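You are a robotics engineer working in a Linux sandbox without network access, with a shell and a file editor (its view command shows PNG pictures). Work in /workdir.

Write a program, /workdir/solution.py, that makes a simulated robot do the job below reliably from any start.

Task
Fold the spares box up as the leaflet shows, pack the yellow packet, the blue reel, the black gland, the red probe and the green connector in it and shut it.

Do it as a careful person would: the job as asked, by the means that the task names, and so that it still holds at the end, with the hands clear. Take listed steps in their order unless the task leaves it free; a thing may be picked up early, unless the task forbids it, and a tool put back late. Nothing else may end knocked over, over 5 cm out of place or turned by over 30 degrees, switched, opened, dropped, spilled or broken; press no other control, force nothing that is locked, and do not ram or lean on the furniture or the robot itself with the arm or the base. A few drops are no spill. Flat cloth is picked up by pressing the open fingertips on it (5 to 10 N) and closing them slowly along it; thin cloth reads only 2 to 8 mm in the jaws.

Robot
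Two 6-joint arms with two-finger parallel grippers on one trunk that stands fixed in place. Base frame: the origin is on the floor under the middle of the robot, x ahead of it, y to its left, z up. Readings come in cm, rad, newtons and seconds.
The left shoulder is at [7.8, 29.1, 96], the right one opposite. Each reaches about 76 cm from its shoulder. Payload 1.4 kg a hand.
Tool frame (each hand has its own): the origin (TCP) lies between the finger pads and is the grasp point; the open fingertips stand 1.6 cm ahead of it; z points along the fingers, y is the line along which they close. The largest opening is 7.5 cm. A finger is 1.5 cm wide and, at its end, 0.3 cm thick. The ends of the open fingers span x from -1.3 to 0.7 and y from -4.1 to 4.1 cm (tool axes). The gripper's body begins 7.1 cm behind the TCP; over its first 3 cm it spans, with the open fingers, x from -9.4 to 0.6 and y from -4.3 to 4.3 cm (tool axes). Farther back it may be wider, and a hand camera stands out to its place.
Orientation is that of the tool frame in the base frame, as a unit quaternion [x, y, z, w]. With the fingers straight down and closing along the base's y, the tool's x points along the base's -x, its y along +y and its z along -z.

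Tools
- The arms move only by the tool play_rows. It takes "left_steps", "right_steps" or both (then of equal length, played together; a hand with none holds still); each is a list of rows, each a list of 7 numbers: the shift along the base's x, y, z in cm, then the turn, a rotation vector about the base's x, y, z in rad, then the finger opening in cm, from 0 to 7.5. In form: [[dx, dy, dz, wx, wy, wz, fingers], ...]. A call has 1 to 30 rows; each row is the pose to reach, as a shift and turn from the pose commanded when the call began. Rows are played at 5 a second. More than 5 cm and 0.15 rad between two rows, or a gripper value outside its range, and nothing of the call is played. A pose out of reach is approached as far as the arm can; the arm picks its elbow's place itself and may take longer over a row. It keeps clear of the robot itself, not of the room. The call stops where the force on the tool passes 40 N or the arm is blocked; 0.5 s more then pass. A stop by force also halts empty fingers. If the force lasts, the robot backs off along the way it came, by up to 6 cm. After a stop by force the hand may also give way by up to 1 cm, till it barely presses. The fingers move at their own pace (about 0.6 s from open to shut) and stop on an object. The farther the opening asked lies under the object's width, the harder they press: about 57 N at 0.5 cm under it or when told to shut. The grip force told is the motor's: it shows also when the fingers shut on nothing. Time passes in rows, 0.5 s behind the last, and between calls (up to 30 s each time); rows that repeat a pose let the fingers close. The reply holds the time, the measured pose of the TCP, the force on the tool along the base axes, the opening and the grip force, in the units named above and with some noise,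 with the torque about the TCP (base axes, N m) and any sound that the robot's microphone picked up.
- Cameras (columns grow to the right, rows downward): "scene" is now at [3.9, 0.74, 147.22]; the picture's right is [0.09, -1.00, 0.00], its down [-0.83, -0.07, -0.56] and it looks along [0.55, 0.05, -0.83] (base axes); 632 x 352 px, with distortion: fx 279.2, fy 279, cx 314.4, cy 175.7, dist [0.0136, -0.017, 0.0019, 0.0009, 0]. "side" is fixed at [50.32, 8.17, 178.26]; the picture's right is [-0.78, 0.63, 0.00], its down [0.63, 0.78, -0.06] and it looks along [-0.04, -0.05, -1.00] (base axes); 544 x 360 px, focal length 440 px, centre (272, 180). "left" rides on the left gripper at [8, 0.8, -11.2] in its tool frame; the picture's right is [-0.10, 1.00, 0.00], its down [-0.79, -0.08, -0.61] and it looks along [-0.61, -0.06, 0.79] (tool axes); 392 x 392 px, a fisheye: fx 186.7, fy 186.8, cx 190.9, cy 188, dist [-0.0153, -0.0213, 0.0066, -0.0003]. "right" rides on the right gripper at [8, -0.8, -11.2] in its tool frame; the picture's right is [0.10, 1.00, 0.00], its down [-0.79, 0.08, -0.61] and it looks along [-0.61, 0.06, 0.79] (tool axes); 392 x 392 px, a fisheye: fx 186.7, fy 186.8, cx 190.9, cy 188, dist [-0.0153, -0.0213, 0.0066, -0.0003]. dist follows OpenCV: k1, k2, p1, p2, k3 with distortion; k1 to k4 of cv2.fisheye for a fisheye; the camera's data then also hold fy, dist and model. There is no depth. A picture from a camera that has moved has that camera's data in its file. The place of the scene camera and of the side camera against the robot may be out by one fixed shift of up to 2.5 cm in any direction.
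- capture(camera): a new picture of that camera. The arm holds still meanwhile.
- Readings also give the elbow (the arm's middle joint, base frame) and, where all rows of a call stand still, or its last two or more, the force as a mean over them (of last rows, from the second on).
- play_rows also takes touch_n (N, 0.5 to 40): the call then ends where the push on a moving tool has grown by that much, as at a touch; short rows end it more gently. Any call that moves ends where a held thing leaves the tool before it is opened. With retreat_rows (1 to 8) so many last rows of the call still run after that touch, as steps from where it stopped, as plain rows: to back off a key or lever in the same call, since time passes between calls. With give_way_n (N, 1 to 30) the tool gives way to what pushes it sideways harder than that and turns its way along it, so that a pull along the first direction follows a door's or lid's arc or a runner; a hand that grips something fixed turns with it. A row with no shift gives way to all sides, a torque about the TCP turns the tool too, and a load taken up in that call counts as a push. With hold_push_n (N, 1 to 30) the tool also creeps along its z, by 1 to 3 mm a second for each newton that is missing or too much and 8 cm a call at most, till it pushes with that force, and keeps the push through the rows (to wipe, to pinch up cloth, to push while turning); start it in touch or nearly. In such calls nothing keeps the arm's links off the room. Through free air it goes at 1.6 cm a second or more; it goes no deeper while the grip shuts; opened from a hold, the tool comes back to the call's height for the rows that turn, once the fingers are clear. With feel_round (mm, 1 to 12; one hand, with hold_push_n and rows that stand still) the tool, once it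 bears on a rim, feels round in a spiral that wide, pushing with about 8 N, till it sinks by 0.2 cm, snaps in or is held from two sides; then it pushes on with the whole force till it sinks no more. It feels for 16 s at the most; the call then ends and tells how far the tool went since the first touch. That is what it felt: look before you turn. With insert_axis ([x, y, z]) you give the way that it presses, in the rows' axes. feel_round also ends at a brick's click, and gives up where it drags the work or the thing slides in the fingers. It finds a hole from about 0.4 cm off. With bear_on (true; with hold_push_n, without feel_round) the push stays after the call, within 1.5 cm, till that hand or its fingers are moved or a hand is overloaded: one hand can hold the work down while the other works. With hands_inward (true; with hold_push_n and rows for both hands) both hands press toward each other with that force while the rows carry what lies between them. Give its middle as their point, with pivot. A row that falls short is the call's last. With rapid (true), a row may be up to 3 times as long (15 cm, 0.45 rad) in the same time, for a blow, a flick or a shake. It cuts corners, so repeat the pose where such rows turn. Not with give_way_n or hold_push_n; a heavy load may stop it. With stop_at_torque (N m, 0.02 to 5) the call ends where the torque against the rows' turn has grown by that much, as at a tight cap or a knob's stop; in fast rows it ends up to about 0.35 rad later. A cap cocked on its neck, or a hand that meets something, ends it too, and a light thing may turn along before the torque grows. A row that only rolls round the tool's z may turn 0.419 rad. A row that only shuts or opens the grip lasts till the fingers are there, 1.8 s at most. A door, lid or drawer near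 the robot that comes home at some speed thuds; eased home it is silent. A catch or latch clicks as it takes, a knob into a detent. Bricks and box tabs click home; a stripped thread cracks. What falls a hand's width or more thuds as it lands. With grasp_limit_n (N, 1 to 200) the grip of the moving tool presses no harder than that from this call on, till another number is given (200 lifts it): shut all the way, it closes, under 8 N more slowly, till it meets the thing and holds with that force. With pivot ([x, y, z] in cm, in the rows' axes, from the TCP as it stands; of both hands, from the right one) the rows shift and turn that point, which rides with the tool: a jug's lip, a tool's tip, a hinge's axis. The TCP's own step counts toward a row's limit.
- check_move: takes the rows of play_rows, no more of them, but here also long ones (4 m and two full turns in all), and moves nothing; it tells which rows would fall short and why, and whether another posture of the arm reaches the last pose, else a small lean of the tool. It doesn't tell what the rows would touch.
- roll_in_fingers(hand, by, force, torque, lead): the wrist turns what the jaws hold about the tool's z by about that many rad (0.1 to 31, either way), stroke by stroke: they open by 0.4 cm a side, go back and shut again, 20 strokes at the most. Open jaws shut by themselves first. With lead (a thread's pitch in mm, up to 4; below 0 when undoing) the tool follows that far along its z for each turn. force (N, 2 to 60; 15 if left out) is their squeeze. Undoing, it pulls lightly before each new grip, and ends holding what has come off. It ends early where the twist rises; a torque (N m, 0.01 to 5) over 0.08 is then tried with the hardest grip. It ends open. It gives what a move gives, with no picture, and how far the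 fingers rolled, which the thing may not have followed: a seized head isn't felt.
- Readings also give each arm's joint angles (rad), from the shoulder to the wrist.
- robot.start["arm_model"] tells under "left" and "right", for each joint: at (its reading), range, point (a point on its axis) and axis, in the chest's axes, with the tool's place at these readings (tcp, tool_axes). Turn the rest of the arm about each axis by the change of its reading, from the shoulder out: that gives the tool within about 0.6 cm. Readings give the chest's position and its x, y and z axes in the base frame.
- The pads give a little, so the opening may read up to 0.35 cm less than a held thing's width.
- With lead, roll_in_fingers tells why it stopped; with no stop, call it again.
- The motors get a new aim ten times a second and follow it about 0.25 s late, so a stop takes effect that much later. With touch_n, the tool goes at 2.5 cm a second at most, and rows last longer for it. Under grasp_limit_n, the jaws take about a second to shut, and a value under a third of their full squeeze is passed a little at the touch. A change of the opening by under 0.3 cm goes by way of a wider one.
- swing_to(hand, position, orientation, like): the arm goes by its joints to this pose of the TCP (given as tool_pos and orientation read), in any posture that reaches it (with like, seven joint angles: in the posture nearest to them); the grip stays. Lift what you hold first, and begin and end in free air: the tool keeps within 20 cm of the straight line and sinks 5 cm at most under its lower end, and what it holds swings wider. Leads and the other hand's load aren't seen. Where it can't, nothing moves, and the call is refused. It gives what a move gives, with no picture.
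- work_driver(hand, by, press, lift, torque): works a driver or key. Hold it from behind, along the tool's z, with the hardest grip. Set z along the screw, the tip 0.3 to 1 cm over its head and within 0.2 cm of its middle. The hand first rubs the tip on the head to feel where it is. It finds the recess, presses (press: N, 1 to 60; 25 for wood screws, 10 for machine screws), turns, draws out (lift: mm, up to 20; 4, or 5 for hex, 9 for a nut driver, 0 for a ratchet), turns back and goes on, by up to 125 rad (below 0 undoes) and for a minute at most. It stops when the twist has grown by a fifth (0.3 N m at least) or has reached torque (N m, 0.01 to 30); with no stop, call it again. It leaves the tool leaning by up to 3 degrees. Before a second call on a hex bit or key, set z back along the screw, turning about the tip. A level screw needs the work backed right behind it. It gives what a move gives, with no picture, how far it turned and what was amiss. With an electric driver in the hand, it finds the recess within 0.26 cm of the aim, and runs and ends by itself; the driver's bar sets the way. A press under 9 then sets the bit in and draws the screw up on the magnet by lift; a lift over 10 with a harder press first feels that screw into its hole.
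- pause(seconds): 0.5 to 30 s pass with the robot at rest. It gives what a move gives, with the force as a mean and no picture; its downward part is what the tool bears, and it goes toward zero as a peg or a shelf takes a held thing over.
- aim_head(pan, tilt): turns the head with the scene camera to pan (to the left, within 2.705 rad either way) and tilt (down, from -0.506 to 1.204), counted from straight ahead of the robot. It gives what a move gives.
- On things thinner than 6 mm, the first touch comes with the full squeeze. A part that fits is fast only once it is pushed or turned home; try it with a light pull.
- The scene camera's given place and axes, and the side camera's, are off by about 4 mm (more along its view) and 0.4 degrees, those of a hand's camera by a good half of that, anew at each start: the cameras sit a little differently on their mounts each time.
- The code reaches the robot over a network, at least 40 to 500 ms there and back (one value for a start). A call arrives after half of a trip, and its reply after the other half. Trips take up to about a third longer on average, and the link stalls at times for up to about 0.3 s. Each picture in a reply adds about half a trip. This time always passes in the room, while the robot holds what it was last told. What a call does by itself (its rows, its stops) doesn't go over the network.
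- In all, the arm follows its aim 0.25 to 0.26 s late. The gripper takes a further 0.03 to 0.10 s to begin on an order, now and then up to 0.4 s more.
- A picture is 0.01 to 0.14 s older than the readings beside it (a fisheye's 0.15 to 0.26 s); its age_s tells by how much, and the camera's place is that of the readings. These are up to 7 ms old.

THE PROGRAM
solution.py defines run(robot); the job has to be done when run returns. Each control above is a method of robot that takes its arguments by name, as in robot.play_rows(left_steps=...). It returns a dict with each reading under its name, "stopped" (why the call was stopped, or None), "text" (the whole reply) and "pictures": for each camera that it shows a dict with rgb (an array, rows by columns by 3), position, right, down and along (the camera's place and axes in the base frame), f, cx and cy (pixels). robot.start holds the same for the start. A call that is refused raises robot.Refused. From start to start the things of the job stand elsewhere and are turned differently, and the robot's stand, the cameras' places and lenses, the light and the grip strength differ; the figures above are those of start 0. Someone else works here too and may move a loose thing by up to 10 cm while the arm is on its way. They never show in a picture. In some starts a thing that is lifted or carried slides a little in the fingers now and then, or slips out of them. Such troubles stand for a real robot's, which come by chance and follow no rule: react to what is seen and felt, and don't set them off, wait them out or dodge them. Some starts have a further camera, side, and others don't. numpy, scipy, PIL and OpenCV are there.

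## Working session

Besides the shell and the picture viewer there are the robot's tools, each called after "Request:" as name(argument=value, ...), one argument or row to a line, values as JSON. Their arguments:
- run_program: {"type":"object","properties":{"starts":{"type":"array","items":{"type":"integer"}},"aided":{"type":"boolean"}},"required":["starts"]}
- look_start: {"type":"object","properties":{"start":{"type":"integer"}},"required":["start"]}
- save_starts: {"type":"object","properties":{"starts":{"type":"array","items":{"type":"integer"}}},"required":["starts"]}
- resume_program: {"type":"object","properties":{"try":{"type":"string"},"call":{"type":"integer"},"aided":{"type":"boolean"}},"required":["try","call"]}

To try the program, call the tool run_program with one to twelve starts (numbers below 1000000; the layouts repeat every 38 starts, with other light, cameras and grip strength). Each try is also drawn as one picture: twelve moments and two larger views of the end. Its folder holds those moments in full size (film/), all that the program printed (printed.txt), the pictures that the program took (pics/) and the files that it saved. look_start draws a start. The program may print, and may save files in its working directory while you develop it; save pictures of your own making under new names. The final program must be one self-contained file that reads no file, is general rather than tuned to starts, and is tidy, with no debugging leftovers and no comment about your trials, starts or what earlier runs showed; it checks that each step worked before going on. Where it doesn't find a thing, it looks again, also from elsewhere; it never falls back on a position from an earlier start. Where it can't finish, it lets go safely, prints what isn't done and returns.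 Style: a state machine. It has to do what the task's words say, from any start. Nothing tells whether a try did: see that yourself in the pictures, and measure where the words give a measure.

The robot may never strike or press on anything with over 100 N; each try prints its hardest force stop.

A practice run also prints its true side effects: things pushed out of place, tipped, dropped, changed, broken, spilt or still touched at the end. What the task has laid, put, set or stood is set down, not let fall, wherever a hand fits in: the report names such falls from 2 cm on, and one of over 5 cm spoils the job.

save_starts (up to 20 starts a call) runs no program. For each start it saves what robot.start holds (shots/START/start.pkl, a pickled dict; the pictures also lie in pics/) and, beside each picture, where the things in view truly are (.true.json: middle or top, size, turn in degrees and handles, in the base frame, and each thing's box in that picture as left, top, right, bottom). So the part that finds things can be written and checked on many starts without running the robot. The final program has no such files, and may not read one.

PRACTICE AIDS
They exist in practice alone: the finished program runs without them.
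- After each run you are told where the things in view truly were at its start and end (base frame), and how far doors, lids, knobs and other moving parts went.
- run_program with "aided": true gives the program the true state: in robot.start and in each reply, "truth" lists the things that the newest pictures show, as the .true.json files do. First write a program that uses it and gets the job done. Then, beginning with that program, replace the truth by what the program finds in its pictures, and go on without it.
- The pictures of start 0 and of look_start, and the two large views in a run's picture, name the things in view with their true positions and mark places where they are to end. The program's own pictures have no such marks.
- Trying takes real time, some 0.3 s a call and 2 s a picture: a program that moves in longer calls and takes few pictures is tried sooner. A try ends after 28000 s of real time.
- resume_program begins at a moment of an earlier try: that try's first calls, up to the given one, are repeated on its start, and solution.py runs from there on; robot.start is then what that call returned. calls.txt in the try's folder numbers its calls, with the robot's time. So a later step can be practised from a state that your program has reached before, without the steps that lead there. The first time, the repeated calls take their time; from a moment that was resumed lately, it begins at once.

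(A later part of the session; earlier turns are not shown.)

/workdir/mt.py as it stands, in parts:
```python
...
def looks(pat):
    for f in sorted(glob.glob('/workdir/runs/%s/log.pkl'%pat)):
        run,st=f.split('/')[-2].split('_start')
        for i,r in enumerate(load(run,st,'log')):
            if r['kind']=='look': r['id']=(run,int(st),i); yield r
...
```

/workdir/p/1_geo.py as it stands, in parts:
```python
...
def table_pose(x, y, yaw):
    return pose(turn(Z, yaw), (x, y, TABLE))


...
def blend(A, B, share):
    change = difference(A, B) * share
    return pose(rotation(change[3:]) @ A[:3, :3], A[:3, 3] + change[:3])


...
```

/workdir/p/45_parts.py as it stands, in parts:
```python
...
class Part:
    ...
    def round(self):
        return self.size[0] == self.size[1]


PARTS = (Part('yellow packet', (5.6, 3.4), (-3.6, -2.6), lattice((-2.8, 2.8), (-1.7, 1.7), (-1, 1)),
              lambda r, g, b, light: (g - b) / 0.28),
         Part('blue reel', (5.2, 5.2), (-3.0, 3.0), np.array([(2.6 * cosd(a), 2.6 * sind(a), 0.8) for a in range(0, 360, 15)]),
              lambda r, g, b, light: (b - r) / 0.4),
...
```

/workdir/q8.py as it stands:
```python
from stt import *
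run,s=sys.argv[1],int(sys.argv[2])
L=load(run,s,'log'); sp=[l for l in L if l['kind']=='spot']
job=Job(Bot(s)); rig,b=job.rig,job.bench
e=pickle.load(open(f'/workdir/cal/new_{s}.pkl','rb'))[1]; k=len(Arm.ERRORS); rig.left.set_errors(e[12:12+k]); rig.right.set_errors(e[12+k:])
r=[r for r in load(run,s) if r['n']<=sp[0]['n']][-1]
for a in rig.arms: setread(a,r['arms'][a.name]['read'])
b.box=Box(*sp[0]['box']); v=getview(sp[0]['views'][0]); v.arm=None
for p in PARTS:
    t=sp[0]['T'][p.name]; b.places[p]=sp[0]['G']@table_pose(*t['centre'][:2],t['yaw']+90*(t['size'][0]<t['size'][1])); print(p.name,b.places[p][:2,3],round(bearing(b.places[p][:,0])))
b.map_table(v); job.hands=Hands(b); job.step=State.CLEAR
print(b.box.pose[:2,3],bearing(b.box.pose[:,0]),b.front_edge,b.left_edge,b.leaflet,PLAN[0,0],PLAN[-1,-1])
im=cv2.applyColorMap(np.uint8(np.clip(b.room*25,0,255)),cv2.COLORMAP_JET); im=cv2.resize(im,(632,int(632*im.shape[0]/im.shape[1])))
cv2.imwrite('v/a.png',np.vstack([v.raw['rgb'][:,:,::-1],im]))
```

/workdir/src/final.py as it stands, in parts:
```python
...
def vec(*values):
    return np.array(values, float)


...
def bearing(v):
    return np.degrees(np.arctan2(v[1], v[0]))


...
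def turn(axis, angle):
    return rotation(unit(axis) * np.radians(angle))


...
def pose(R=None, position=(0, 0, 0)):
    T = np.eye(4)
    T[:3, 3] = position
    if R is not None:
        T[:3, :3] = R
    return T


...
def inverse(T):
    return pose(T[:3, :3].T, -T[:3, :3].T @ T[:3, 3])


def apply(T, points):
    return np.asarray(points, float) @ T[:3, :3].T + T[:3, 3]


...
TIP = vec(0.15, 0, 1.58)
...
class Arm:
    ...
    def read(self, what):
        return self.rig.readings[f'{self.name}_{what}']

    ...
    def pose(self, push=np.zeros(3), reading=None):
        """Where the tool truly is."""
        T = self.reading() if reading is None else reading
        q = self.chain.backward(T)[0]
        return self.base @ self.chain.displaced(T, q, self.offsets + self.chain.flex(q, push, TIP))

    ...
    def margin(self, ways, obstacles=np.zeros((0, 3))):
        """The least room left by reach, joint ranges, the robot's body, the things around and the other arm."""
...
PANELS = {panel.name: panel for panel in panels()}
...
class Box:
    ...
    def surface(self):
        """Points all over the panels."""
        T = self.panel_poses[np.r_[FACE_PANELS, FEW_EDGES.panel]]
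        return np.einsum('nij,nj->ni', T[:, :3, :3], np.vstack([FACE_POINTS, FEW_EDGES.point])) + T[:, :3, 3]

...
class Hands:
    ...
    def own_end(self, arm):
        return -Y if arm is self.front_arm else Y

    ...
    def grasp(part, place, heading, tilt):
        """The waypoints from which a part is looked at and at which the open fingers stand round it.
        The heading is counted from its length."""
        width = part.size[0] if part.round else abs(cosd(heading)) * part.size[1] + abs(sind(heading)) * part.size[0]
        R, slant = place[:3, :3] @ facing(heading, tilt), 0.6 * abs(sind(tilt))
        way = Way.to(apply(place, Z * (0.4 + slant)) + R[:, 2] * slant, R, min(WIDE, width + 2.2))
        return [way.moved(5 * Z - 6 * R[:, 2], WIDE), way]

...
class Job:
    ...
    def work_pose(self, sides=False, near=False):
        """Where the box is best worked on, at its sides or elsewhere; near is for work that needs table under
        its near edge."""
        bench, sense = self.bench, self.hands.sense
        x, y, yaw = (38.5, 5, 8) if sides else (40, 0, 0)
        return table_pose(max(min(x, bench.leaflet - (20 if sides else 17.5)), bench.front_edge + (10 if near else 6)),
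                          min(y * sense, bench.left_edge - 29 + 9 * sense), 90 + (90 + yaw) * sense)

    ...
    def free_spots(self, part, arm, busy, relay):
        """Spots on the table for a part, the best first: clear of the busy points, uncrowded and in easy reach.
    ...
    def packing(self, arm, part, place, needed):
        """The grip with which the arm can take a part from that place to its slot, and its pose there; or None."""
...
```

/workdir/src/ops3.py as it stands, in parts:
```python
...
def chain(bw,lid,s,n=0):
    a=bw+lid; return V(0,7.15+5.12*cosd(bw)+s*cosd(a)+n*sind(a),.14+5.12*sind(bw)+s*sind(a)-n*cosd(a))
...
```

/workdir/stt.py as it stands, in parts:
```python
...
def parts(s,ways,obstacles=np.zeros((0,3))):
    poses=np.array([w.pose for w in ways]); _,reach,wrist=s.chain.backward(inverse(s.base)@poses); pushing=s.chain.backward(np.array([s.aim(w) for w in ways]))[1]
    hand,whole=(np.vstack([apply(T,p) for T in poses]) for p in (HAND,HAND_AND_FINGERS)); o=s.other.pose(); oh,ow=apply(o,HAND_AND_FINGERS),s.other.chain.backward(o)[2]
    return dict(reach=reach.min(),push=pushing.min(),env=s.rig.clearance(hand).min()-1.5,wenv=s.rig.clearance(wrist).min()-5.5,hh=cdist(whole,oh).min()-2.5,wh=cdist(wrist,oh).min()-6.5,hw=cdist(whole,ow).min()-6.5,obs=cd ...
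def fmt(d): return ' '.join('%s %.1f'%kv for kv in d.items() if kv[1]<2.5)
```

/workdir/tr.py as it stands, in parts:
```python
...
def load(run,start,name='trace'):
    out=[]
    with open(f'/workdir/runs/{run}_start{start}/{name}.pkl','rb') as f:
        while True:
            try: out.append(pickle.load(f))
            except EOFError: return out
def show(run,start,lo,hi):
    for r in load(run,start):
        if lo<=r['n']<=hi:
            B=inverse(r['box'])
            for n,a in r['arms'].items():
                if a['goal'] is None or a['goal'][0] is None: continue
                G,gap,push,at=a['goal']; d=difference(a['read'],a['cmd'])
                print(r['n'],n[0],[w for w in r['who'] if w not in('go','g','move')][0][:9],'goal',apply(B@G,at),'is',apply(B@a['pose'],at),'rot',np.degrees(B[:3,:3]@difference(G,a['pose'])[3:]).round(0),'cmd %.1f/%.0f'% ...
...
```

View /workdir/v/a.png

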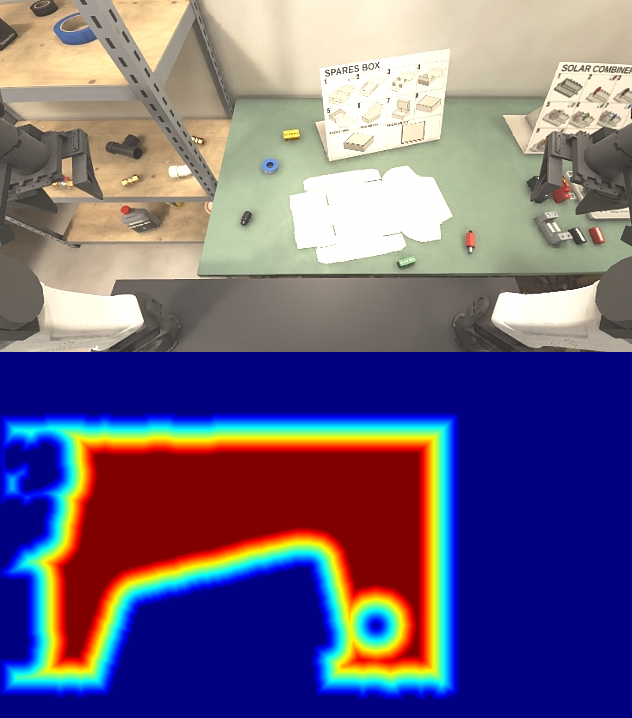

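```bash
cd /workdir && cat >> q8.py <<'E'
for p in PARTS:
    for arm in rig.arms:
        hands=job.hands; place=b.places[p]; box=Box(job.work_pose(near=True),OPEN)
        slot = apply(box.pose, (p.slot[0] * hands.sense, p.slot[1], CARD)); azimuth = bearing(-hands.own_end(arm) if p.round else -hands.sense * X)
        out=[]
        for tilt in (8,18,28,36):
            g=hands.grasp(p,pose(box.pose[:3, :3] @ turn(Z, azimuth), slot),0,tilt)
            out.append('%d: put %.1f [%s] pick %s'%(tilt,arm.margin(g,obstacles=box.surface()),fmt(parts(arm,g,box.surface())),[round(arm.margin(hands.grasp(p,place,h,tilt),obstacles=box.surface()),1).item() for h in (0,180)]))
        print(p.name,p.slot,arm.name,'\n    '+'\n    '.join(out))
E
python3 q8.py 060 7 | tail -50; sed -n 1,40p p/45_parts.py
```

```text
yellow packet (-3.6, -2.6) left 
    8: put 1.7 [obs 1.7] pick [-13.9, -13.8]
    18: put 2.8 [] pick [-11.3, -16.5]
    28: put 0.7 [obs 0.7] pick [-9.0, -19.4]
    36: put -0.5 [obs -0.5] pick [-7.3, -21.8]
yellow packet (-3.6, -2.6) right 
    8: put 1.2 [reach 1.2 push 1.3 obs 1.7] pick [-21.4, -21.5]
    18: put 2.8 [] pick [-23.6, -19.6]
    28: put 0.7 [obs 0.7] pick [-25.9, -17.8]
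    36: put -0.5 [obs -0.5] pick [-27.8, -16.6]
blue reel (-3.0, 3.0) left 
    8: put 0.7 [reach 1.9 push 1.9 obs 0.7] pick [-0.6, 0.6]
    18: put 2.6 [] pick [-3.2, 2.4]
    28: put 2.0 [obs 2.0] pick [-4.8, 0.3]
    36: put 1.5 [obs 1.5] pick [-7.1, -1.0]
blue reel (-3.0, 3.0) right 
    8: put 2.1 [obs 2.1] pick [-15.9, -14.8]
    18: put -0.2 [obs -0.2] pick [-19.9, -9.8]
    28: put -1.2 [obs -1.2] pick [-24.9, -5.4]
    36: put -1.0 [obs -1.0] pick [-28.6, -2.1]
black gland (3.8, 3.3) left 
    8: put 3.3 [] pick [-16.2, 6.6]
    18: put 2.9 [] pick [-16.2, 4.1]
    28: put 1.4 [env 1.4 obs 2.5] pick [-16.2, 1.6]
    36: put -0.3 [reach 2.5 push 2.4 env -0.3 obs 1.9] pick [-16.2, -0.0]
black gland (3.8, 3.3) right 
    8: put 3.3 [] pick [-7.4, -7.5]
    18: put 2.9 [] pick [-8.8, -6.4]
    28: put 1.4 [env 1.4 obs 2.5] pick [-10.4, -5.7]
    36: put -0.3 [env -0.3 obs 1.9] pick [-11.9, -5.4]
red probe (3.7, -3.1) left 
    8: put 2.8 [] pick [-25.3, -25.4]
    18: put 2.7 [] pick [-28.6, -22.2]
    28: put 1.5 [env 1.5 obs 2.2] pick [-31.9, -19.6]
    36: put -0.2 [env -0.2 obs 1.6] pick [-34.5, -17.7]
red probe (3.7, -3.1) right 
    8: put 2.8 [] pick [-13.2, 0.8]
    18: put 2.7 [] pick [-13.7, -1.2]
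    28: put 1.5 [env 1.5 obs 2.2] pick [-14.2, -2.8]
    36: put -0.2 [env -0.2 obs 1.6] pick [-14.5, -3.7]
green connector (3.8, 0.05) left 
    8: put 4.0 [] pick [-5.6, -15.9]
    18: put 3.8 [] pick [-1.0, -15.9]
    28: put 1.4 [env 1.4] pick [-1.0, -15.9]
    36: put -0.3 [env -0.3 obs 1.9] pick [-1.1, -19.2]
green connector (3.8, 0.05) right 
    8: put 4.0 [] pick [1.6, 0.2]
    18: put 3.8 [] pick [1.1, 0.8]
    28: put 1.4 [env 1.4] pick [0.1, 1.3]
    36: put -0.3 [env -0.3 obs 1.9] pick [-2.3, -1.2]


# ------------------------------------------------------------------ the parts

def prism(length, radius):
    """The corners of a six-sided bar that lies along X on one of its faces."""
    return np.array([(x, radius * cosd(a), radius * sind(a)) for x in (-length / 2, length / 2) for a in range(0, 360, 60)])


@dataclass(frozen=True, eq=False)
class Part:
    """A thing to pack. Its body is the coloured piece of it, given from its middle; its slot is its place in
    the box, with X counted toward the robot; its tint is above 1 for a colour like its own."""
    name: str
    size: tuple
    slot: tuple
    body: np.ndarray
    tint: callable

    @property
    def round(self):
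        return self.size[0] == self.size[1]


PARTS = (Part('yellow packet', (5.6, 3.4), (-3.6, -2.6), lattice((-2.8, 2.8), (-1.7, 1.7), (-1, 1)),
              lambda r, g, b, light: (g - b) / 0.28),
         Part('blue reel', (5.2, 5.2), (-3.0, 3.0), np.array([(2.6 * cosd(a), 2.6 * sind(a), 0.8) for a in range(0, 360, 15)]),
              lambda r, g, b, light: (b - r) / 0.4),
         Part('black gland', (4.2, 2.6), (3.8, 3.3), np.vstack([prism(4, 0.7), prism(2.4, 1.2)]) + 0.15 * Z,
              lambda r, g, b, light: np.minimum((r + b - 2 * g) / 0.07, 0.76 / light)),
         Part('red probe', (6.6, 2.3), (3.7, -3.1), prism(3.5, 1.15), lambda r, g, b, light: (r - g) / 0.52),
         Part('green connector', (4.7, 1.5), (3.8, 0.05), lattice((-2.35, 2.35), (-0.75, 0.75), (-1, 1.1)),
              lambda r, g, b, light: (g - np.maximum(r, b)) / 0.045))

FINE_CELL = 0.2
FINE_PLAN = np.stack(np.broadcast_arrays(np.arange(8, 95, FINE_CELL)[:, None], np.arange(-75, 62, FINE_CELL), TABLE + 1), -1)


def match_part(view, part, tinted, cell):
    """The pose near this cell of FINE_PLAN in which the part's body covers its colour best, and the overlap."""
```

```bash
cd /workdir && python3 - <<'E' | tail -30
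import sys; sys.argv=['q8','060','7']
src=open('q8.py').read().split('for p in PARTS:\n    for arm')[0]; exec(src)
blank = Box(np.eye(4)).surface()
goals = [job.work_pose(sides, near) for sides in (True, False) for near in (True, False)]
path = [blend(b.box.pose, goal, share) for goal in goals[:2] for share in np.linspace(0, 1, 6)]
busy = cKDTree(np.vstack([apply(T, blank) for T in path + goals] + [apply(T, FINGER_ROOM) for T in goals])[:, :2])
p=PARTS[3]; arm=rig.right; sp=job.free_spots(p,arm,busy,False); print(len(sp),sp[:8,:2])
grip=(180,-8)
for spot in sp[:6]:
    o=[]
    for skew in (0,35,-35,70,-70):
        goal = table_pose(*spot[:2], bearing(spot - arm.chain.shoulder) - grip[0] + skew)
        ways = job.hands.grasp(p, goal, *grip); o.append((fmt(parts(arm,ways)),job.packing(arm,p,goal,1.4) is not None))
    print(spot[:2],o)
E
grep -n "def facing" -A8 p/1_geo.py
```

```text
yellow packet [68.34  8.5 ] -80
blue reel [54.73 14.99] -136
black gland [35.92 20.67] 162
red probe [ 28.8  -44.14] 161
green connector [ 23.07 -24.65] -74
[ 38.46 -11.03] -169.78723330668504 20.0 32.0 59.0 [  5. -80.  72.] [94.5 74.5 72. ]
120 [[ 30.5 -45.5]
 [ 29.  -47. ]
 [ 29.  -45.5]
 [ 30.5 -47. ]
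 [ 32.  -47. ]
 [ 29.  -48.5]
 [ 27.5 -48.5]
 [ 30.5 -48.5]]
[ 30.5 -45.5] [('', True), ('', True), ('', True), ('', True), ('', True)]
[ 29. -47.] [('', True), ('', False), ('', True), ('', True), ('', True)]
[ 29.  -45.5] [('', True), ('', False), ('', True), ('', True), ('', True)]
[ 30.5 -47. ] [('', True), ('', True), ('', True), ('', True), ('', True)]
[ 32. -47.] [('', True), ('', True), ('', True), ('', True), ('', True)]
[ 29.  -48.5] [('', True), ('', False), ('', True), ('', True), ('', True)]
119:def facing(azimuth, tilt=0, lean=0):
120-    """Fingers down, camera behind them as seen along the azimuth; tilt lifts them forward, lean sideways."""
121-    return turn(Z, azimuth) @ turn(Y, -tilt) @ turn(X, lean) @ np.diag([-1.0, 1.0, -1.0])
```

```bash
cd /workdir && grep -h "^  parts" runs/060_start7/printed.txt | awk '{print $(NF-7),$(NF-6),$(NF-5),$(NF-4),$(NF-3),$(NF-2),$(NF-1),$NF}' | cut -c1-150; python3 - <<'E' | tail -30
from tr import *
for r in load('060',7):
    if 'put' in r['who'] and 'travel' in r['who']:
        for n,a in r['arms'].items():
            if a['goal']: print(r['n'],n,apply(a['goal'][0],TIP),[ (k,apply(x['pose'],TIP)) for k,x in r['arms'].items() if k!=n])
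E
diff <(sed -n '/def set_aside/,/def clear/p' snap/b/final.py) <(sed -n '/def set_aside/,/def clear/p' p/8_job.py)
```

```text
bla0.32 red0.55 gre0.64 68,9 54,15 36,21 29,-44 23,-25
bla0.24 red0.66 gre0.69 55,26 54,15 35,21 29,-44 23,-25
bla0.27 red0.64 gre0.72 54,25 54,15 35,21 29,-44 23,-25
bla0.22 red0.70 gre0.73 54,25 26,27 35,20 29,-44 23,-25
bla0.26 red0.68 gre0.72 54,25 26,27 35,21 29,-44 23,-25
35,21 ERR bla 0.7 0.3 14 29,-44 23,-25
bla0.23 red0.68 gre0.77 54,25 26,27 35,21 29,-44 23,-25
bla0.26 red0.64 gre0.73 54,25 26,27 35,21 29,-44 23,-25
bla0.27 red0.68 gre0.66 54,25 26,27 35,20 29,-44 23,-25
bla0.18 red0.89 gre0.73 54,25 26,27 35,20 40,-0 23,-25
bla0.21 red0.90 gre0.67 54,25 26,27 35,21 40,-0 23,-25
bla0.24 red0.89 gre0.76 54,25 26,27 36,21 39,-0 23,-25
bla0.17 red0.89 gre0.70 54,25 26,27 35,21 39,-0 23,-25
bla0.23 red0.89 gre0.74 54,25 26,27 35,20 39,0 23,-25
46 left [54.63 25.27 76.5 ] [('right', array([ 26.09, -43.95, 101.99]))]
87 left [54.52 25.   76.5 ] [('right', array([ 26.04, -43.83, 101.91]))]
126 left [26.01 26.52 76.5 ] [('right', array([ 26.15, -44.13, 101.99]))]
347 right [39.49 -0.49 76.5 ] [('left', array([33.56,  9.12, 94.69]))]
386 right [39.49 -0.49 76.5 ] [('left', array([33.49,  9.22, 94.68]))]
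425 right [39.49 -0.49 76.5 ] [('left', array([33.29,  9.26, 94.72]))]
465 right [39.49 -0.49 76.5 ] [('left', array([33.25,  9.2 , 94.71]))]
507 right [39.49 -0.49 76.5 ] [('left', array([33.22,  9.23, 94.86]))]
```

```bash
cd /workdir && grep -rh "reach" runs/0[345]*/printed.txt | cut -c1-260 | sed 's/[0-9][0-9.]*/N/g' | sort | uniq -c | sort -rn | head -20; grep -h "^   !" runs/060*/printed.txt | sed 's/[0-9][0-9.]*/N/g' | sort | uniq -c | sort -rn | head -20
```

```text
     28   ! ["right hand out of reach, approached as far as the arm can: row N (row N: the arm would meet the robot's body; short by N cm and N rad)"]
      6   ! ["right hand out of reach, approached as far as the arm can: row N (row N: the arm can't take that pose from this posture; short by N cm and N rad)"]
      4  touch(-N N aN gN fN)>N  ! ["right hand out of reach, approached as far as the arm can: row N (row N: the arm would meet the robot's body; short by N cm and N rad)"]
      4  grip(-N N aN gN fN)>N  ! ["right hand out of reach, approached as far as the arm can: row N (row N: the arm would meet the robot's body; short by N cm and N rad)"]
      2  touch(-N N a-N gN fN)>N  ! ["right hand out of reach, approached as far as the arm can: row N (row N: the arm would meet the robot's body; short by N cm and N rad)"]
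      2  grip(-N N a-N gN fN)>N  ! ["right hand out of reach, approached as far as the arm can: row N (row N: the arm would meet the robot's body; short by N cm and N rad)"]
      2  F [N, N, N]  ! ["right hand out of reach, approached as far as the arm can: row N (row N: the arm would meet the robot's body; short by N cm and N rad)"]
      2  F [-N, -N, N]  ! ["right hand out of reach, approached as far as the arm can: row N (row N: the arm would meet the robot's body; short by N cm and N rad)"]
      2  ! row N (row N: joint N at its end (N is at the shoulder); short by N    check oulder); short by N cm and N rad; no clear posture reaches the last pose from here)
      2    check bot's body; short by N cm and N rad; another posture of the arm reaches the last pose)
      1 Stopped because the blue reel is out of reach. Not done: making room for the box, folding up the sides, folding in the ears, rolling over the front wall, folding in the wings and the flap, raising the lid, packing the parts, shutting the box.
      1 FINAL CLEAR the blue reel is out of reach  @N,N,N tN
      1  F [N, N, -N]  ! ["right hand out of reach, approached as far as the arm can: row N (row N: the arm would meet the robot's body; short by N cm and N rad)"]
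      1  F [-N, N, N]  ! ["right hand out of reach, approached as far as the arm can: row N (row N: the arm would meet the robot's body; short by N cm and N rad)"]
      1  ! row N (row N: joint N, N at its end (N is at the shoulder); short by N   check oulder); short by N cm and N rad; no clear posture reaches the last pose from here)
      1  ! row N (row N: joint N at its end (N is at the shoulder); short by N   check houlder); short by N cm and N rad; no clear posture reaches the last pose from here)
     35    ! N row N (row N: meets the other arm; short by N cm and N rad)']
      9    ! N row N (row N: meets the robot's body; short by N cm and N rad)"]
      5    ! N ['heard: click, click']
      3    ! N row N (row N: joint N at its end ; short by N cm and N rad)']
      2    ! N row N (row N: joint N at its end ; short by N cm and N rad)', 'heard: thud']
      1    ! N ['the left forearm leant on something, up to N N: ']
```

```bash
cd /workdir && grep -H "locate" runs/0[56]*/printed.txt | awk '$6>2' | cut -c1-150 | head -20; grep -H "POSE" runs/0[56]*/printed.txt | grep -v TILT | sed 's/look.*POSE/POSE/' | awk '{ if ($3^2+$4^2>1) print }' | cut -c1-120 | head -20; cat st.py; python3 st.py '0[56][09]' pinch_up
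```

```text
runs/059_start0/printed.txt:  locate 0.74 moved 1.0 box(-31.7 27.1 -164)  ERR red -0.9 0.0 3
runs/059_start34/printed.txt:  locate 0.47 moved 13.1 box(35.3 -20.7 -97)  ERR bla 4.4 -12.5 50
runs/059_start34/printed.txt:  locate 0.64 moved 1.0 box(24.2 -12.4 -105)  ERR bla -0.4 0.6 42
runs/059_start34/printed.txt:  locate 0.51 moved 0.6 box(24.4 -12.3 51)  ERR bla -0.2 0.5 18
runs/059_start34/printed.txt:  locate 0.47 moved 13.8 box(35.4 -21.5 91)  ERR bla 4.1 -13.2 58
runs/059_start7/printed.txt:  locate 0.77 moved 1.4 box(-32.0 -14.4 -94)  ERR yel -0.5 -0.9 -4
runs/060_start0/printed.txt:  locate 0.74 moved 1.0 box(-31.7 27.1 -164)  ERR red -0.9 0.0 3
runs/060_start14/printed.txt:  locate 0.86 moved 0.2 box(-3.7 -2.4 -177) 
runs/060_start14/printed.txt:  locate 0.75 moved 0.3 box(-3.2 3.2 90) 
runs/060_start14/printed.txt:  locate 0.50 moved 0.9 box(2.9 3.3 -1) 
runs/060_start14/printed.txt:  locate 0.52 moved 0.2 box(3.5 -3.1 3) 
runs/060_start14/printed.txt:  locate 0.91 moved 1.4 box(-12.7 30.9 -93) 
runs/060_start14/printed.txt:  locate 0.44 moved 0.3 box(3.5 0.1 179) 
runs/060_start2/printed.txt:  locate 0.76 moved 0.6 box(-4.0 -3.0 -0) 
runs/060_start2/printed.txt:  locate 0.88 moved 0.3 box(-3.3 3.1 90) 
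runs/060_start2/printed.txt:  locate 0.62 moved 0.4 box(3.6 3.6 -180) 
runs/060_start2/printed.txt:  locate 0.67 moved 0.2 box(3.6 -3.2 -180) 
runs/060_start2/printed.txt:  locate 0.63 moved 0.2 box(3.7 -0.1 1) 
runs/060_start20/printed.txt:  locate 0.73 moved 0.1 box(-3.7 -2.6 -1) 
runs/060_start20/printed.txt:  locate 0.84 moved 0.3 box(-3.3 3.0 90) 
runs/060_start8/printed.txt:  POSE -0.3 -3.2 -0.6 @37.5,6.4,175 share 0.35
runs/060_start8/printed.txt:  POSE -0.4 -3.6 -0.1 @37.4,5.9,176 
runs/060_start8/printed.txt:  POSE -0.7 -3.7 0.8 @37.2,7.5,171 
runs/060_start8/printed.txt:  POSE -0.4 -3.6 0.7 @36.7,16.2,176 
runs/060_start8/printed.txt:  POSE -0.5 -3.6 0.1 @36.6,16.0,176 
import sys,glob,re,collections
runs=sys.argv[1]; op=sys.argv[2]
AB={'left side':'LS','right side':'RS','left wing':'LW','right wing':'RW','flap':'FL','wall top':'WT'}
res=collections.defaultdict(list)
for f in sorted(glob.glob(f'/workdir/runs/{runs}_start*/printed.txt')):
    s=f.split('start')[1].split('/')[0]; L=[l for l in open(f).read().split('\n') if l.strip()]
    for i,l in enumerate(L):
        m=re.match(op+r' (left|right) (left side|right side|left wing|right wing|flap|wall top) ?(\S*)',l)
        if not m: continue
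        opt=re.search(r'\((.*)\)',L[i+1]); stop=''; val=None
        for k in L[i+1:i+12]:
            if 'STOP' in k: stop='h' if 'held' in k else 'b' if 'blocked' in k else 'F'
            v=re.search(AB[m[2]]+r'=(?:-?\d+/)?(-?\d+)',k)
            if v: val=v[1]; break
            if re.match(r'pinch_up|push_over',k): break
        key=(m[2],m[1],opt and opt[1]) if op=='push_over' else (m[2],m[1],'flat' if float(m[3])<(8 if m[2]=='wall top' else 13) else 'up')
        res[key].append(f"{val}{stop}" + (f"({s})" if op=='push_over' and val and int(val)<80 and m[2]!='flap' else ''))
for k in sorted(res,key=str): print(k,' '.join(res[k]))
('flap', 'left', 'flat') 22h
('flap', 'right', 'flat') 20 22 12 30 1 17 21h 22h 12 30 21
('flap', 'right', 'up') 35 35 33 36 36
('left side', 'left', 'flat') 3 22 0 0 0 0 0 4 6 24 5 24 13 27 19 16 12 3 24 0 0 13 24 14h 4 17 0 16 20 7 25 0 0 0 2 2 0 0 2 6 25 2 15 0 8 22
('left side', 'left', 'up') 31 27 26 30 32 29 34 28
('left side', 'right', 'flat') 1 24 23
('left wing', 'left', 'flat') 5 28
('left wing', 'right', 'flat') 5b 25b 1b 16b 3b 24b 10 25 3 20 14 6 14 1b 3b 21b
('left wing', 'right', 'up') 27b 32 33b 26
('right side', 'left', 'flat') 24 1F 20 24 12 22h 20 21 0 0F 16 21 20h 23 20 22 1 0 22 0F 0F 0F 0F 19 3 23 8 24
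('right side', 'left', 'up') 41 31 33
('right side', 'right', 'flat') 20h 13b 29b
('right side', 'right', 'up') 34
('right wing', 'left', 'flat') 16
('right wing', 'left', 'up') 29
('right wing', 'right', 'flat') 24 11 28 13 31 21h 20 21h 1 22 20
('right wing', 'right', 'up') 43 41 38 36 37
('wall top', 'left', 'flat') 10h 8 11 1 12 4 10 11 5 11 9h 1 4 4 10 10h 11 9 10 11 4 8 13 9 9 0 -0 -0 1F 0F 1 1 1 0 1 1 3 4 5 12
('wall top', 'left', 'up') 12 14 13 12 12 14 11 14 12 11 13 9 9
('wall top', 'right', 'flat') 11 5 11
('wall top', 'right', 'up') 15 12
```

```bash
cd /workdir && cat > q9.py <<'E'
from tr import *
import glob
want=sys.argv[2]
for d in sorted(glob.glob('/workdir/runs/%s_start*'%sys.argv[1])):
    run,s=d.split('/')[-1].split('_start')
    try: L=load(run,s); looks=[l for l in load(run,s,'log') if l['kind']=='look' and 'true' in l]
    except Exception: continue
    for a,b in zip(looks,looks[1:]):
        R=[r for r in L if a['n']<r['n']<b['n'] and 'pinch_up' in r['who'] and 'travel' not in r['who'] and 'settle' not in r['who']]
        if len(R)<8 or len(b['hoped'])!=1: continue
        name=list(b['hoped'])[0]
        if want not in name or a['got'][1][name]>12: continue
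        pn=PANELS[name]; out=vec(*pn.out); B=inverse(a['true'][0]); txt=''
        for k in (2,3,4,5,6):
            r=R[k]; n,x=[(n,x) for n,x in r['arms'].items() if x['goal']][0]; T=B@x['pose']
            sg=np.sign(T[:3,1]@out); tips=[apply(T,vec(TIP[0],e*sg*(x['gap']/2+.15),TIP[2])) for e in (-1,1)]
            tilt=np.degrees(np.arcsin(T[:3,2]@out))
            if k in(2,3): txt+=' | in %5.2f z%5.2f oz%5.2f t%4.1f'%((tips[0]-pn.hinge)@out,tips[0][2],tips[1][2],tilt)
            if k in(3,4): txt+=' g%5.2f f%4.1f'%(x['gap']-pn.length,x['ff'])
            if k==4: txt+=' t%4.1f in %.2f'%(tilt,(tips[0]-pn.hinge)@out)
            if k==3: txt+=' F%2.0f'%x['force'][2]
            if k==6: txt+=' g%4.1f'%x['gap']
        print(run,'%2s'%s,n[0],'%3.0f>%3.0f'%(a['true'][1][name],b['true'][1][name]),txt)
E
python3 q9.py '0[56][09]' 'left side'
```

```text
059  0 l   0>  3  | in -0.89 z 0.15 oz-0.11 t-2.2 | in -0.84 z 0.16 oz-0.07 t-2.2 g 0.79 f 9.5 F23 g 0.75 f 8.2 t 3.7 in -0.92 g 3.7
059  0 l   3> 22  | in -0.44 z 0.17 oz-0.10 t-2.3 | in -0.31 z 0.17 oz-0.10 t-2.6 g 0.33 f 7.2 F21 g 0.33 f 4.5 t 3.6 in -0.40 g 4.7
059  1 l   0>  0  | in -0.42 z 0.26 oz-0.03 t-2.4 | in -0.31 z 0.26 oz-0.01 t-2.7 g 0.24 f 6.8 F19 g 0.18 f 5.3 t 3.5 in -0.29 g 3.7
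059  1 l   0>  0  | in -0.51 z 0.24 oz-0.04 t-2.3 | in -0.41 z 0.24 oz-0.04 t-2.7 g 0.49 f 4.7 F21 g-0.49 f 0.0 t 4.9 in 0.30 g 3.6
059  1 l   0>  0  | in -0.36 z 0.24 oz-0.03 t-2.3 | in -0.21 z 0.25 oz-0.03 t-2.7 g 0.52 f 4.0 F20 g-0.46 f 0.1 t 3.5 in -0.01 g 3.7
059  1 l   0>  0  | in -0.60 z 0.25 oz-0.02 t-2.3 | in -0.48 z 0.23 oz-0.04 t-2.6 g 0.57 f 4.6 F20 g-0.37 f 0.1 t 3.6 in 0.08 g 3.7
059  1 l   0>  0  | in -0.28 z 0.21 oz-0.07 t-2.3 | in -0.25 z 0.21 oz-0.06 t-2.8 g 0.16 f15.6 F23 g-0.44 f 0.0 t 3.7 in 0.26 g 3.7
059  1 l   0>  4  | in -0.45 z 0.26 oz-0.06 t-2.6 | in -0.07 z 0.23 oz-0.04 t-2.8 g 0.27 f 9.1 F22 g 0.26 f 7.6 t 3.0 in -0.18 g 3.7
059  1 l   4>  6  | in -0.43 z 0.27 oz-0.02 t-2.4 | in -0.26 z 0.24 oz-0.03 t-2.7 g 0.51 f 4.2 F20 g 0.25 f 6.2 t 3.3 in -0.25 g 3.6
059  1 l   6> 24  | in -0.62 z 0.25 oz-0.05 t-2.5 | in -0.32 z 0.24 oz-0.03 t-2.7 g 0.38 f 3.8 F22 g 0.39 f 3.4 t 3.1 in -0.42 g 4.7
059 14 l   0>  5  | in -0.46 z 0.14 oz-0.09 t-2.0 | in -0.31 z 0.16 oz-0.08 t-2.3 g 0.48 f 5.0 F21 g 0.45 f 4.0 t 3.7 in -0.39 g 3.7
059 14 l   5> 24  | in -0.44 z 0.22 oz-0.10 t-2.6 | in -0.02 z 0.17 oz-0.08 t-2.6 g 0.16 f 5.4 F20 g 0.13 f 4.8 t 3.8 in -0.09 g 4.7
059 15 r   0>  1  | in -0.77 z 0.24 oz-0.11 t-2.9 | in -0.79 z 0.25 oz-0.15 t-3.8 g 0.73 f 6.4 F24 g-0.29 f 0.1 t 2.6 in -0.67 g 3.7
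059 15 r   1> 24  | in -0.71 z 0.25 oz-0.10 t-2.9 | in -0.61 z 0.25 oz-0.12 t-3.7 g 0.45 f 5.1 F24 g 0.42 f 3.2 t 3.1 in -0.60 g 4.7
059  2 l   0> 13  | in -0.50 z 0.17 oz-0.09 t-2.1 | in -0.35 z 0.15 oz-0.11 t-2.5 g 0.60 f 8.5 F21 g 0.60 f 6.6 t 4.0 in -0.45 g 4.0
059 20 l   0> 19  | in -0.39 z 0.17 oz-0.07 t-2.0 | in -0.29 z 0.22 oz-0.03 t-2.5 g 0.41 f 4.9 F21 g 0.37 f 4.0 t 3.7 in -0.23 g 3.9
059 21 l   0> 16  | in -0.45 z 0.01 oz-0.23 t-1.9 | in -0.12 z 0.02 oz-0.18 t-2.0 g 0.48 f14.3 F20 g 0.42 f 4.0 t 4.0 in -0.19 g 3.8
059 34 l   0> 12  | in -0.73 z 0.24 oz-0.02 t-2.2 | in -0.57 z 0.21 oz-0.04 t-2.4 g 0.63 f 9.5 F23 g 0.62 f 8.4 t 4.0 in -0.60 g 3.7
059  7 l   0>  3  | in -0.82 z 0.03 oz-0.23 t-2.2 | in -0.67 z 0.04 oz-0.22 t-2.5 g 0.60 f11.3 F22 g 0.56 f 8.1 t 3.8 in -0.68 g 3.7
059  7 l   3> 24  | in -0.66 z 0.05 oz-0.21 t-2.1 | in -0.20 z 0.04 oz-0.20 t-2.4 g 0.16 f14.9 F23 g-0.22 f 5.0 t 4.2 in 0.02 g 4.7
059  8 l   0>  0  | in -0.56 z 0.23 oz-0.05 t-2.3 | in -0.42 z 0.20 oz-0.08 t-2.8 g 0.26 f 7.8 F20 g 0.21 f 6.1 t 3.6 in -0.43 g 3.7
059  8 l   0>  0  | in -0.38 z 0.23 oz-0.06 t-2.4 | in -0.19 z 0.23 oz-0.04 t-2.7 g 0.28 f 4.2 F20 g-0.47 f 0.2 t 3.9 in 0.22 g 3.7
059  8 l   0> 13  | in -0.70 z 0.20 oz-0.07 t-2.3 | in -0.44 z 0.23 oz-0.02 t-2.5 g 0.36 f 3.9 F23 g 0.33 f 3.0 t 3.8 in -0.52 g 3.7
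060  0 l   0> 14  | in -0.48 z 0.18 oz-0.04 t-1.8 | in -0.36 z 0.19 oz-0.05 t-2.3 g 0.35 f 7.2 F23 g 0.29 f 6.0 t 4.1 in -0.33 g 3.9
060 14 l   0>  4  | in -0.59 z 0.15 oz-0.13 t-2.4 | in -0.45 z 0.15 oz-0.08 t-2.1 g 0.81 f 4.7 F21 g 0.57 f 8.9 t 3.7 in -0.49 g 3.7
060 14 l   4> 17  | in -0.54 z 0.15 oz-0.10 t-2.1 | in -0.50 z 0.14 oz-0.08 t-2.2 g 0.56 f 8.5 F20 g 0.50 f 7.3 t 3.7 in -0.53 g 3.8
060 15 r   0> 23  | in -0.65 z 0.26 oz-0.15 t-3.4 | in -0.70 z 0.26 oz-0.13 t-3.8 g 0.43 f 9.0 F22 g 0.41 f 7.7 t 2.4 in -0.68 g 4.6
060  2 l   0>  0  | in -0.43 z 0.17 oz-0.10 t-2.3 | in -0.34 z 0.17 oz-0.06 t-2.2 g 0.59 f 6.4 F21 g 0.57 f 5.4 t 3.8 in -0.40 g 3.7
060  2 l   0> 16  | in -0.54 z 0.14 oz-0.11 t-2.1 | in -0.24 z 0.18 oz-0.01 t-1.9 g 0.30 f 2.4 F20 g 0.26 f 3.2 t 4.2 in -0.21 g 3.9
060 20 l   0> 20  | in -0.71 z 0.19 oz-0.02 t-1.8 | in -0.72 z 0.18 oz-0.05 t-2.1 g 0.75 f 5.2 F20 g 0.73 f 4.3 t 4.0 in -0.79 g 3.7
060 21 l   0>  7  | in -0.43 z 0.02 oz-0.23 t-2.1 | in -0.24 z 0.01 oz-0.21 t-2.1 g 0.65 f10.0 F20 g 0.63 f 8.8 t 3.5 in -0.40 g 3.6
060 21 l   7> 25  | in -0.38 z-0.01 oz-0.25 t-2.0 | in -0.30 z-0.01 oz-0.24 t-2.3 g 0.55 f14.4 F20 g-0.22 f 4.7 t 3.8 in 0.17 g 4.7
060 34 l   0>  0  | in -0.50 z 0.25 oz-0.04 t-2.4 | in -0.38 z 0.25 oz-0.02 t-2.5 g 0.72 f 4.5 F22 g-0.41 f 0.1 t 4.2 in 0.18 g 3.7
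060 34 l   0>  0  | in -0.52 z 0.25 oz-0.05 t-2.5 | in -0.26 z 0.22 oz-0.04 t-2.5 g 0.46 f 8.6 F23 g 0.44 f 7.3 t 3.1 in -0.29 g 3.8
060 34 l   0>  0  | in -0.78 z 0.22 oz-0.06 t-2.4 | in -0.20 z 0.25 oz 0.07 t-1.8 g 0.39 f16.9 F21 g-0.37 f 0.0 t 5.0 in 0.35 g 3.6
060 34 l   0>  2  | in -0.60 z 0.24 oz-0.04 t-2.3 | in -0.49 z 0.23 oz-0.03 t-2.4 g 0.70 f 5.1 F24 g-0.59 f 0.1 t 3.7 in 0.08 g 3.7
060 34 l   2>  2  | in -0.69 z 0.27 oz-0.03 t-2.5 | in -0.57 z 0.22 oz-0.04 t-2.4 g 0.61 f 5.4 F22 g-0.18 f 0.0 t 3.2 in -0.41 g 3.7
060 34 l   2>  0  | in -0.54 z 0.22 oz-0.06 t-2.3 | in -0.44 z 0.24 oz-0.03 t-2.6 g 0.52 f 4.1 F22 g-0.48 f 0.1 t 4.0 in 0.17 g 3.7
060 34 l   0>  0  | in -0.47 z 0.25 oz-0.04 t-2.4 | in -0.32 z 0.27 oz 0.00 t-2.6 g 0.49 f 4.3 F21 g-0.50 f 0.1 t 4.5 in 0.38 g 3.7
060 34 l   0>  2  | in -0.39 z 0.25 oz-0.01 t-2.2 | in -0.25 z 0.26 oz-0.01 t-2.6 g 0.39 f 5.2 F21 g-0.30 f 0.0 t 3.8 in -0.08 g 3.7
060 34 l   2>  6  | in -0.65 z 0.26 oz-0.04 t-2.4 | in -0.46 z 0.24 oz-0.03 t-2.5 g 0.64 f 9.5 F22 g 0.58 f 8.2 t 3.8 in -0.41 g 3.8
060 34 l   6> 25  | in -0.75 z 0.23 oz-0.05 t-2.3 | in -0.44 z 0.23 oz-0.01 t-2.4 g 0.45 f15.9 F23 g-0.26 f11.2 t 4.5 in 0.10 g 4.6
060  5 l   0>  2  | in -0.47 z 0.19 oz-0.07 t-2.2 | in -0.29 z 0.18 oz-0.07 t-2.3 g 0.74 f 4.8 F21 g 0.41 f 8.3 t 3.2 in -0.29 g 3.6
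060  5 l   2> 15  | in -0.42 z 0.25 oz-0.02 t-2.2 | in -0.12 z 0.20 oz-0.03 t-2.3 g 0.40 f 5.9 F21 g 0.16 f 5.1 t 3.8 in -0.01 g 4.0
060  8 l   0>  0  | in -0.66 z 0.19 oz-0.09 t-2.3 | in -0.54 z 0.21 oz-0.06 t-2.5 g 0.83 f 5.0 F21 g 0.44 f 6.5 t 3.5 in -0.53 g 3.6
060  8 l   0>  8  | in -0.65 z 0.24 oz-0.03 t-2.2 | in -0.48 z 0.24 oz-0.03 t-2.6 g 0.41 f11.4 F21 g 0.35 f 9.6 t 3.7 in -0.55 g 3.6
060  8 l   8> 22  | in -0.66 z 0.23 oz-0.05 t-2.3 | in -0.56 z 0.19 oz-0.04 t-2.3 g 0.41 f 5.8 F23 g 0.39 f 4.4 t 3.5 in -0.58 g 4.6
```

```bash
cd /workdir && grep -H -B3 "STOP.*force on" runs/059*/printed.txt runs/060*/printed.txt | grep -A3 -E "pinch_up|drag" | grep -E "pinch_up|drag|STOP" | cut -c6-130; python3 - <<'E'
from tr import *
import glob
for d in sorted(glob.glob('/workdir/runs/0[56][09]_start*')):
    run,s=d.split('/')[-1].split('_start')
    try: L=load(run,s)
    except: continue
    for i,r in enumerate(L):
        if r['stop'] and 'force' in r['stop'] and ('pinch_up' in r['who'] or 'drag' in r['who']): print(run,s,r['stop'][:170]); show(run,s,L[i-1]['n'],r['n'])
E
```

```text
059_start1/printed.txt-pinch_up left right side 0
059_start1/printed.txt:   STOP 391 row 4 (left hand): the force on the tool passed its limit at 40 N (th [0.9, -0.7, -0.9] [0
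059_start7/printed.txt-pinch_up left right side 1.2
059_start7/printed.txt:   STOP 300 row 3 (left hand): the force on the tool passed its limit at 40 N (th [0.2, 2.2, 0.9] [0.5
060_start34/printed.txt-pinch_up left right side 0
060_start34/printed.txt:   STOP 526 row 4 (left hand): the force on the tool passed its limit at 40 N (th [0.5, -1.0, 0.4] [-
060_start34/printed.txt-pinch_up left right side 1.6
060_start34/printed.txt:   STOP 544 row 4 (left hand): the force on the tool passed its limit at 40 N (th [0.8, -1.4, 0.2] [-
060_start34/printed.txt-pinch_up left right side 1.3
060_start34/printed.txt:   STOP 561 row 4 (left hand): the force on the tool passed its limit at 40 N (th [-0.1, 0.8, 0.6] [0
060_start34/printed.txt-pinch_up left right side 1.4
060_start34/printed.txt:   STOP 577 row 4 (left hand): the force on the tool passed its limit at 40 N (th [0.0, 0.0, -0.3] [-
060_start7/printed.txt-drag 
060_start7/printed.txt:   STOP 549 row 14 (left hand): the force on the tool passed its limit at 40 N (t [-0.3, 0.8, -0.2] [0
060_start7/printed.txt-pinch_up left wall top 0.7
060_start7/printed.txt:   STOP 648 row 7 (left hand): the force on the tool passed its limit at 40 N (th [-0.1, 0.3, -0.1] [0
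060_start7/printed.txt-pinch_up left wall top 1.5
060_start7/printed.txt:   STOP 665 row 4 (left hand): the force on the tool passed its limit at 40 N (th [-0.3, -0.3, 0.4] [-
059 1 stopped in row 4 (left hand): the force on the tool passed its limit at 40 N (the readings are from after the stop); the commanded pose is now the measured one
390 l pinch_up goal [8.35 0.   0.29] is [8.5  0.1  0.34] rot [ 0. -0.  0.] cmd 5.5/9 gap 6.6 6.71 0.5 F [ 1.  1. 24.] 
391 l pinch_up goal [8.35 0.   0.29] is [ 8.26 -0.1   0.85] rot [-1.  1.  0.] cmd 0.0/0 gap 4.7 5.67 0.0 F [-1.  1. -1.] nd): the force on the tool passed i
059 7 stopped in row 3 (left hand): the force on the tool passed its limit at 40 N (the readings are from after the stop); the commanded pose is now the measured one
299 l pinch_up goal [ 8.39 -2.    0.19] is [ 8.68 -1.86  0.2 ] rot [ 0. -1. -0.] cmd 4.6/7 gap 6.6 6.64 0.0 F [-0. -1. 23.] 
300 l pinch_up goal [ 8.39 -2.    0.19] is [ 8.58 -2.31  0.64] rot [-2. -0. -0.] cmd 0.0/0 gap 4.7 6.28 0.8 F [-1. -2.  1.] nd): the force on the tool passed i
060 34 stopped in row 4 (left hand): the force on the tool passed its limit at 40 N (the readings are from after the stop); the commanded pose is now the measured one
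525 l pinch_up goal [ 8.37 -2.    0.21] is [ 8.62 -2.03  0.2 ] rot [ 0. -1. -0.] cmd 4.5/7 gap 6.6 6.63 0.0 F [-6. -1. 23.] 
526 l pinch_up goal [ 8.37 -2.    0.21] is [ 8.56 -2.37  0.6 ] rot [-1. -0.  0.] cmd 0.0/0 gap 4.7 5.96 0.1 F [-0.  1.  0.] nd): the force on the tool passed i
060 34 stopped in row 4 (left hand): the force on the tool passed its limit at 40 N (the readings are from after the stop); the commanded pose is now the measured one
543 l pinch_up goal [ 8.33 -2.    0.23] is [ 8.89 -2.02  0.21] rot [ 0. -1.  0.] cmd 4.3/7 gap 4.7 6.38 4.5 F [-1.  0. 22.] 
544 l pinch_up goal [ 8.33 -2.    0.23] is [ 8.58 -2.31  0.5 ] rot [-1.  6.  0.] cmd 0.0/0 gap 4.7 5.96 0.1 F [-1.  1.  0.] nd): the force on the tool passed i
060 34 stopped in row 4 (left hand): the force on the tool passed its limit at 40 N (the readings are from after the stop); the commanded pose is now the measured one
560 l pinch_up goal [ 8.33 -2.    0.19] is [ 8.58 -1.9   0.24] rot [ 0. -1. -0.] cmd 4.6/7 gap 6.6 6.58 0.2 F [-4. -1. 25.] 
561 l pinch_up goal [ 8.33 -2.    0.19] is [ 8.52 -2.25  0.57] rot [-1. -0. -0.] cmd 0.0/0 gap 4.7 5.92 0.1 F [ 0. -1.  1.] nd): the force on the tool passed i
060 34 stopped in row 4 (left hand): the force on the tool passed its limit at 40 N (the readings are from after the stop); the commanded pose is now the measured one
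576 l pinch_up goal [ 8.36 -2.    0.21] is [ 8.63 -2.    0.22] rot [ 0. -1.  0.] cmd 4.3/7 gap 6.6 6.57 0.0 F [-2. -1. 22.] 
577 l pinch_up goal [ 8.36 -2.    0.21] is [ 8.43 -2.4   0.58] rot [-1. -0.  0.] cmd 0.0/0 gap 4.7 5.6 0.2 F [ 0.  0. -0.] nd): the force on the tool passed i
060 7 stopped in row 14 (left hand): the force on the tool passed its limit at 40 N (the readings are from after the stop); the commanded pose is now the measured one
548 l drag goal [ -0.   -15.     0.28] is [ -0.09 -14.79   0.26] rot [0. 0. 0.] cmd 2.4/3 gap 0 0.01 13.2 F [1. 1. 8.] 
548 r drag goal [-0.   22.    0.28] is [-0.   21.95  0.26] rot [-0.  0.  0.] cmd 2.0/3 gap 0 0.01 7.9 F [1. 1. 9.] 
549 l drag goal [ -1.61 -22.9    0.28] is [ -0.27 -15.92   0.04] rot [-1. -0.  0.] cmd 0.0/0 gap 0 0.01 0.1 F [ 0. -1. -0.] and): the force on the tool passed 
549 r drag goal [-0.88 14.09  0.28] is [-0.25 21.79  0.4 ] rot [1. 1. 0.] cmd 0.0/0 gap 0 0.01 7.9 F [-1. -0. -1.] and): the force on the tool passed 
060 7 stopped in row 7 (left hand): the force on the tool passed its limit at 40 N (the readings are from after the stop); the commanded pose is now the measured one
647 l pinch_up goal [  0.   -11.28  -0.32] is [  0.19 -11.28   0.99] rot [ 0. -1. -0.] cmd 1.6/1 gap 7.3 7.36 0.0 F [ 2. -3. 10.] 
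648 l pinch_up goal [ -0.   -11.26   0.9 ] is [  0.11 -12.34   0.41] rot [-3. -1.  0.] cmd 0.0/0 gap 7.3 7.37 0.1 F [ 0. -0. -0.] nd): the force on the tool passed i
060 7 stopped in row 4 (left hand): the force on the tool passed its limit at 40 N (the readings are from after the stop); the commanded pose is now the measured one
664 l pinch_up goal [ -0.   -11.24   0.57] is [ -0.02 -11.37   0.62] rot [-1.  0. -0.] cmd 4.9/9 gap 7.3 7.36 0.3 F [ 3. -1. 24.] 
665 l pinch_up goal [ -0.   -11.24   0.57] is [  0.21 -12.22   0.36] rot [-2. -0. -0.] cmd 0.0/0 gap 5.4 6.44 0.0 F [0. 0. 0.] nd): the force on the tool passed i
```

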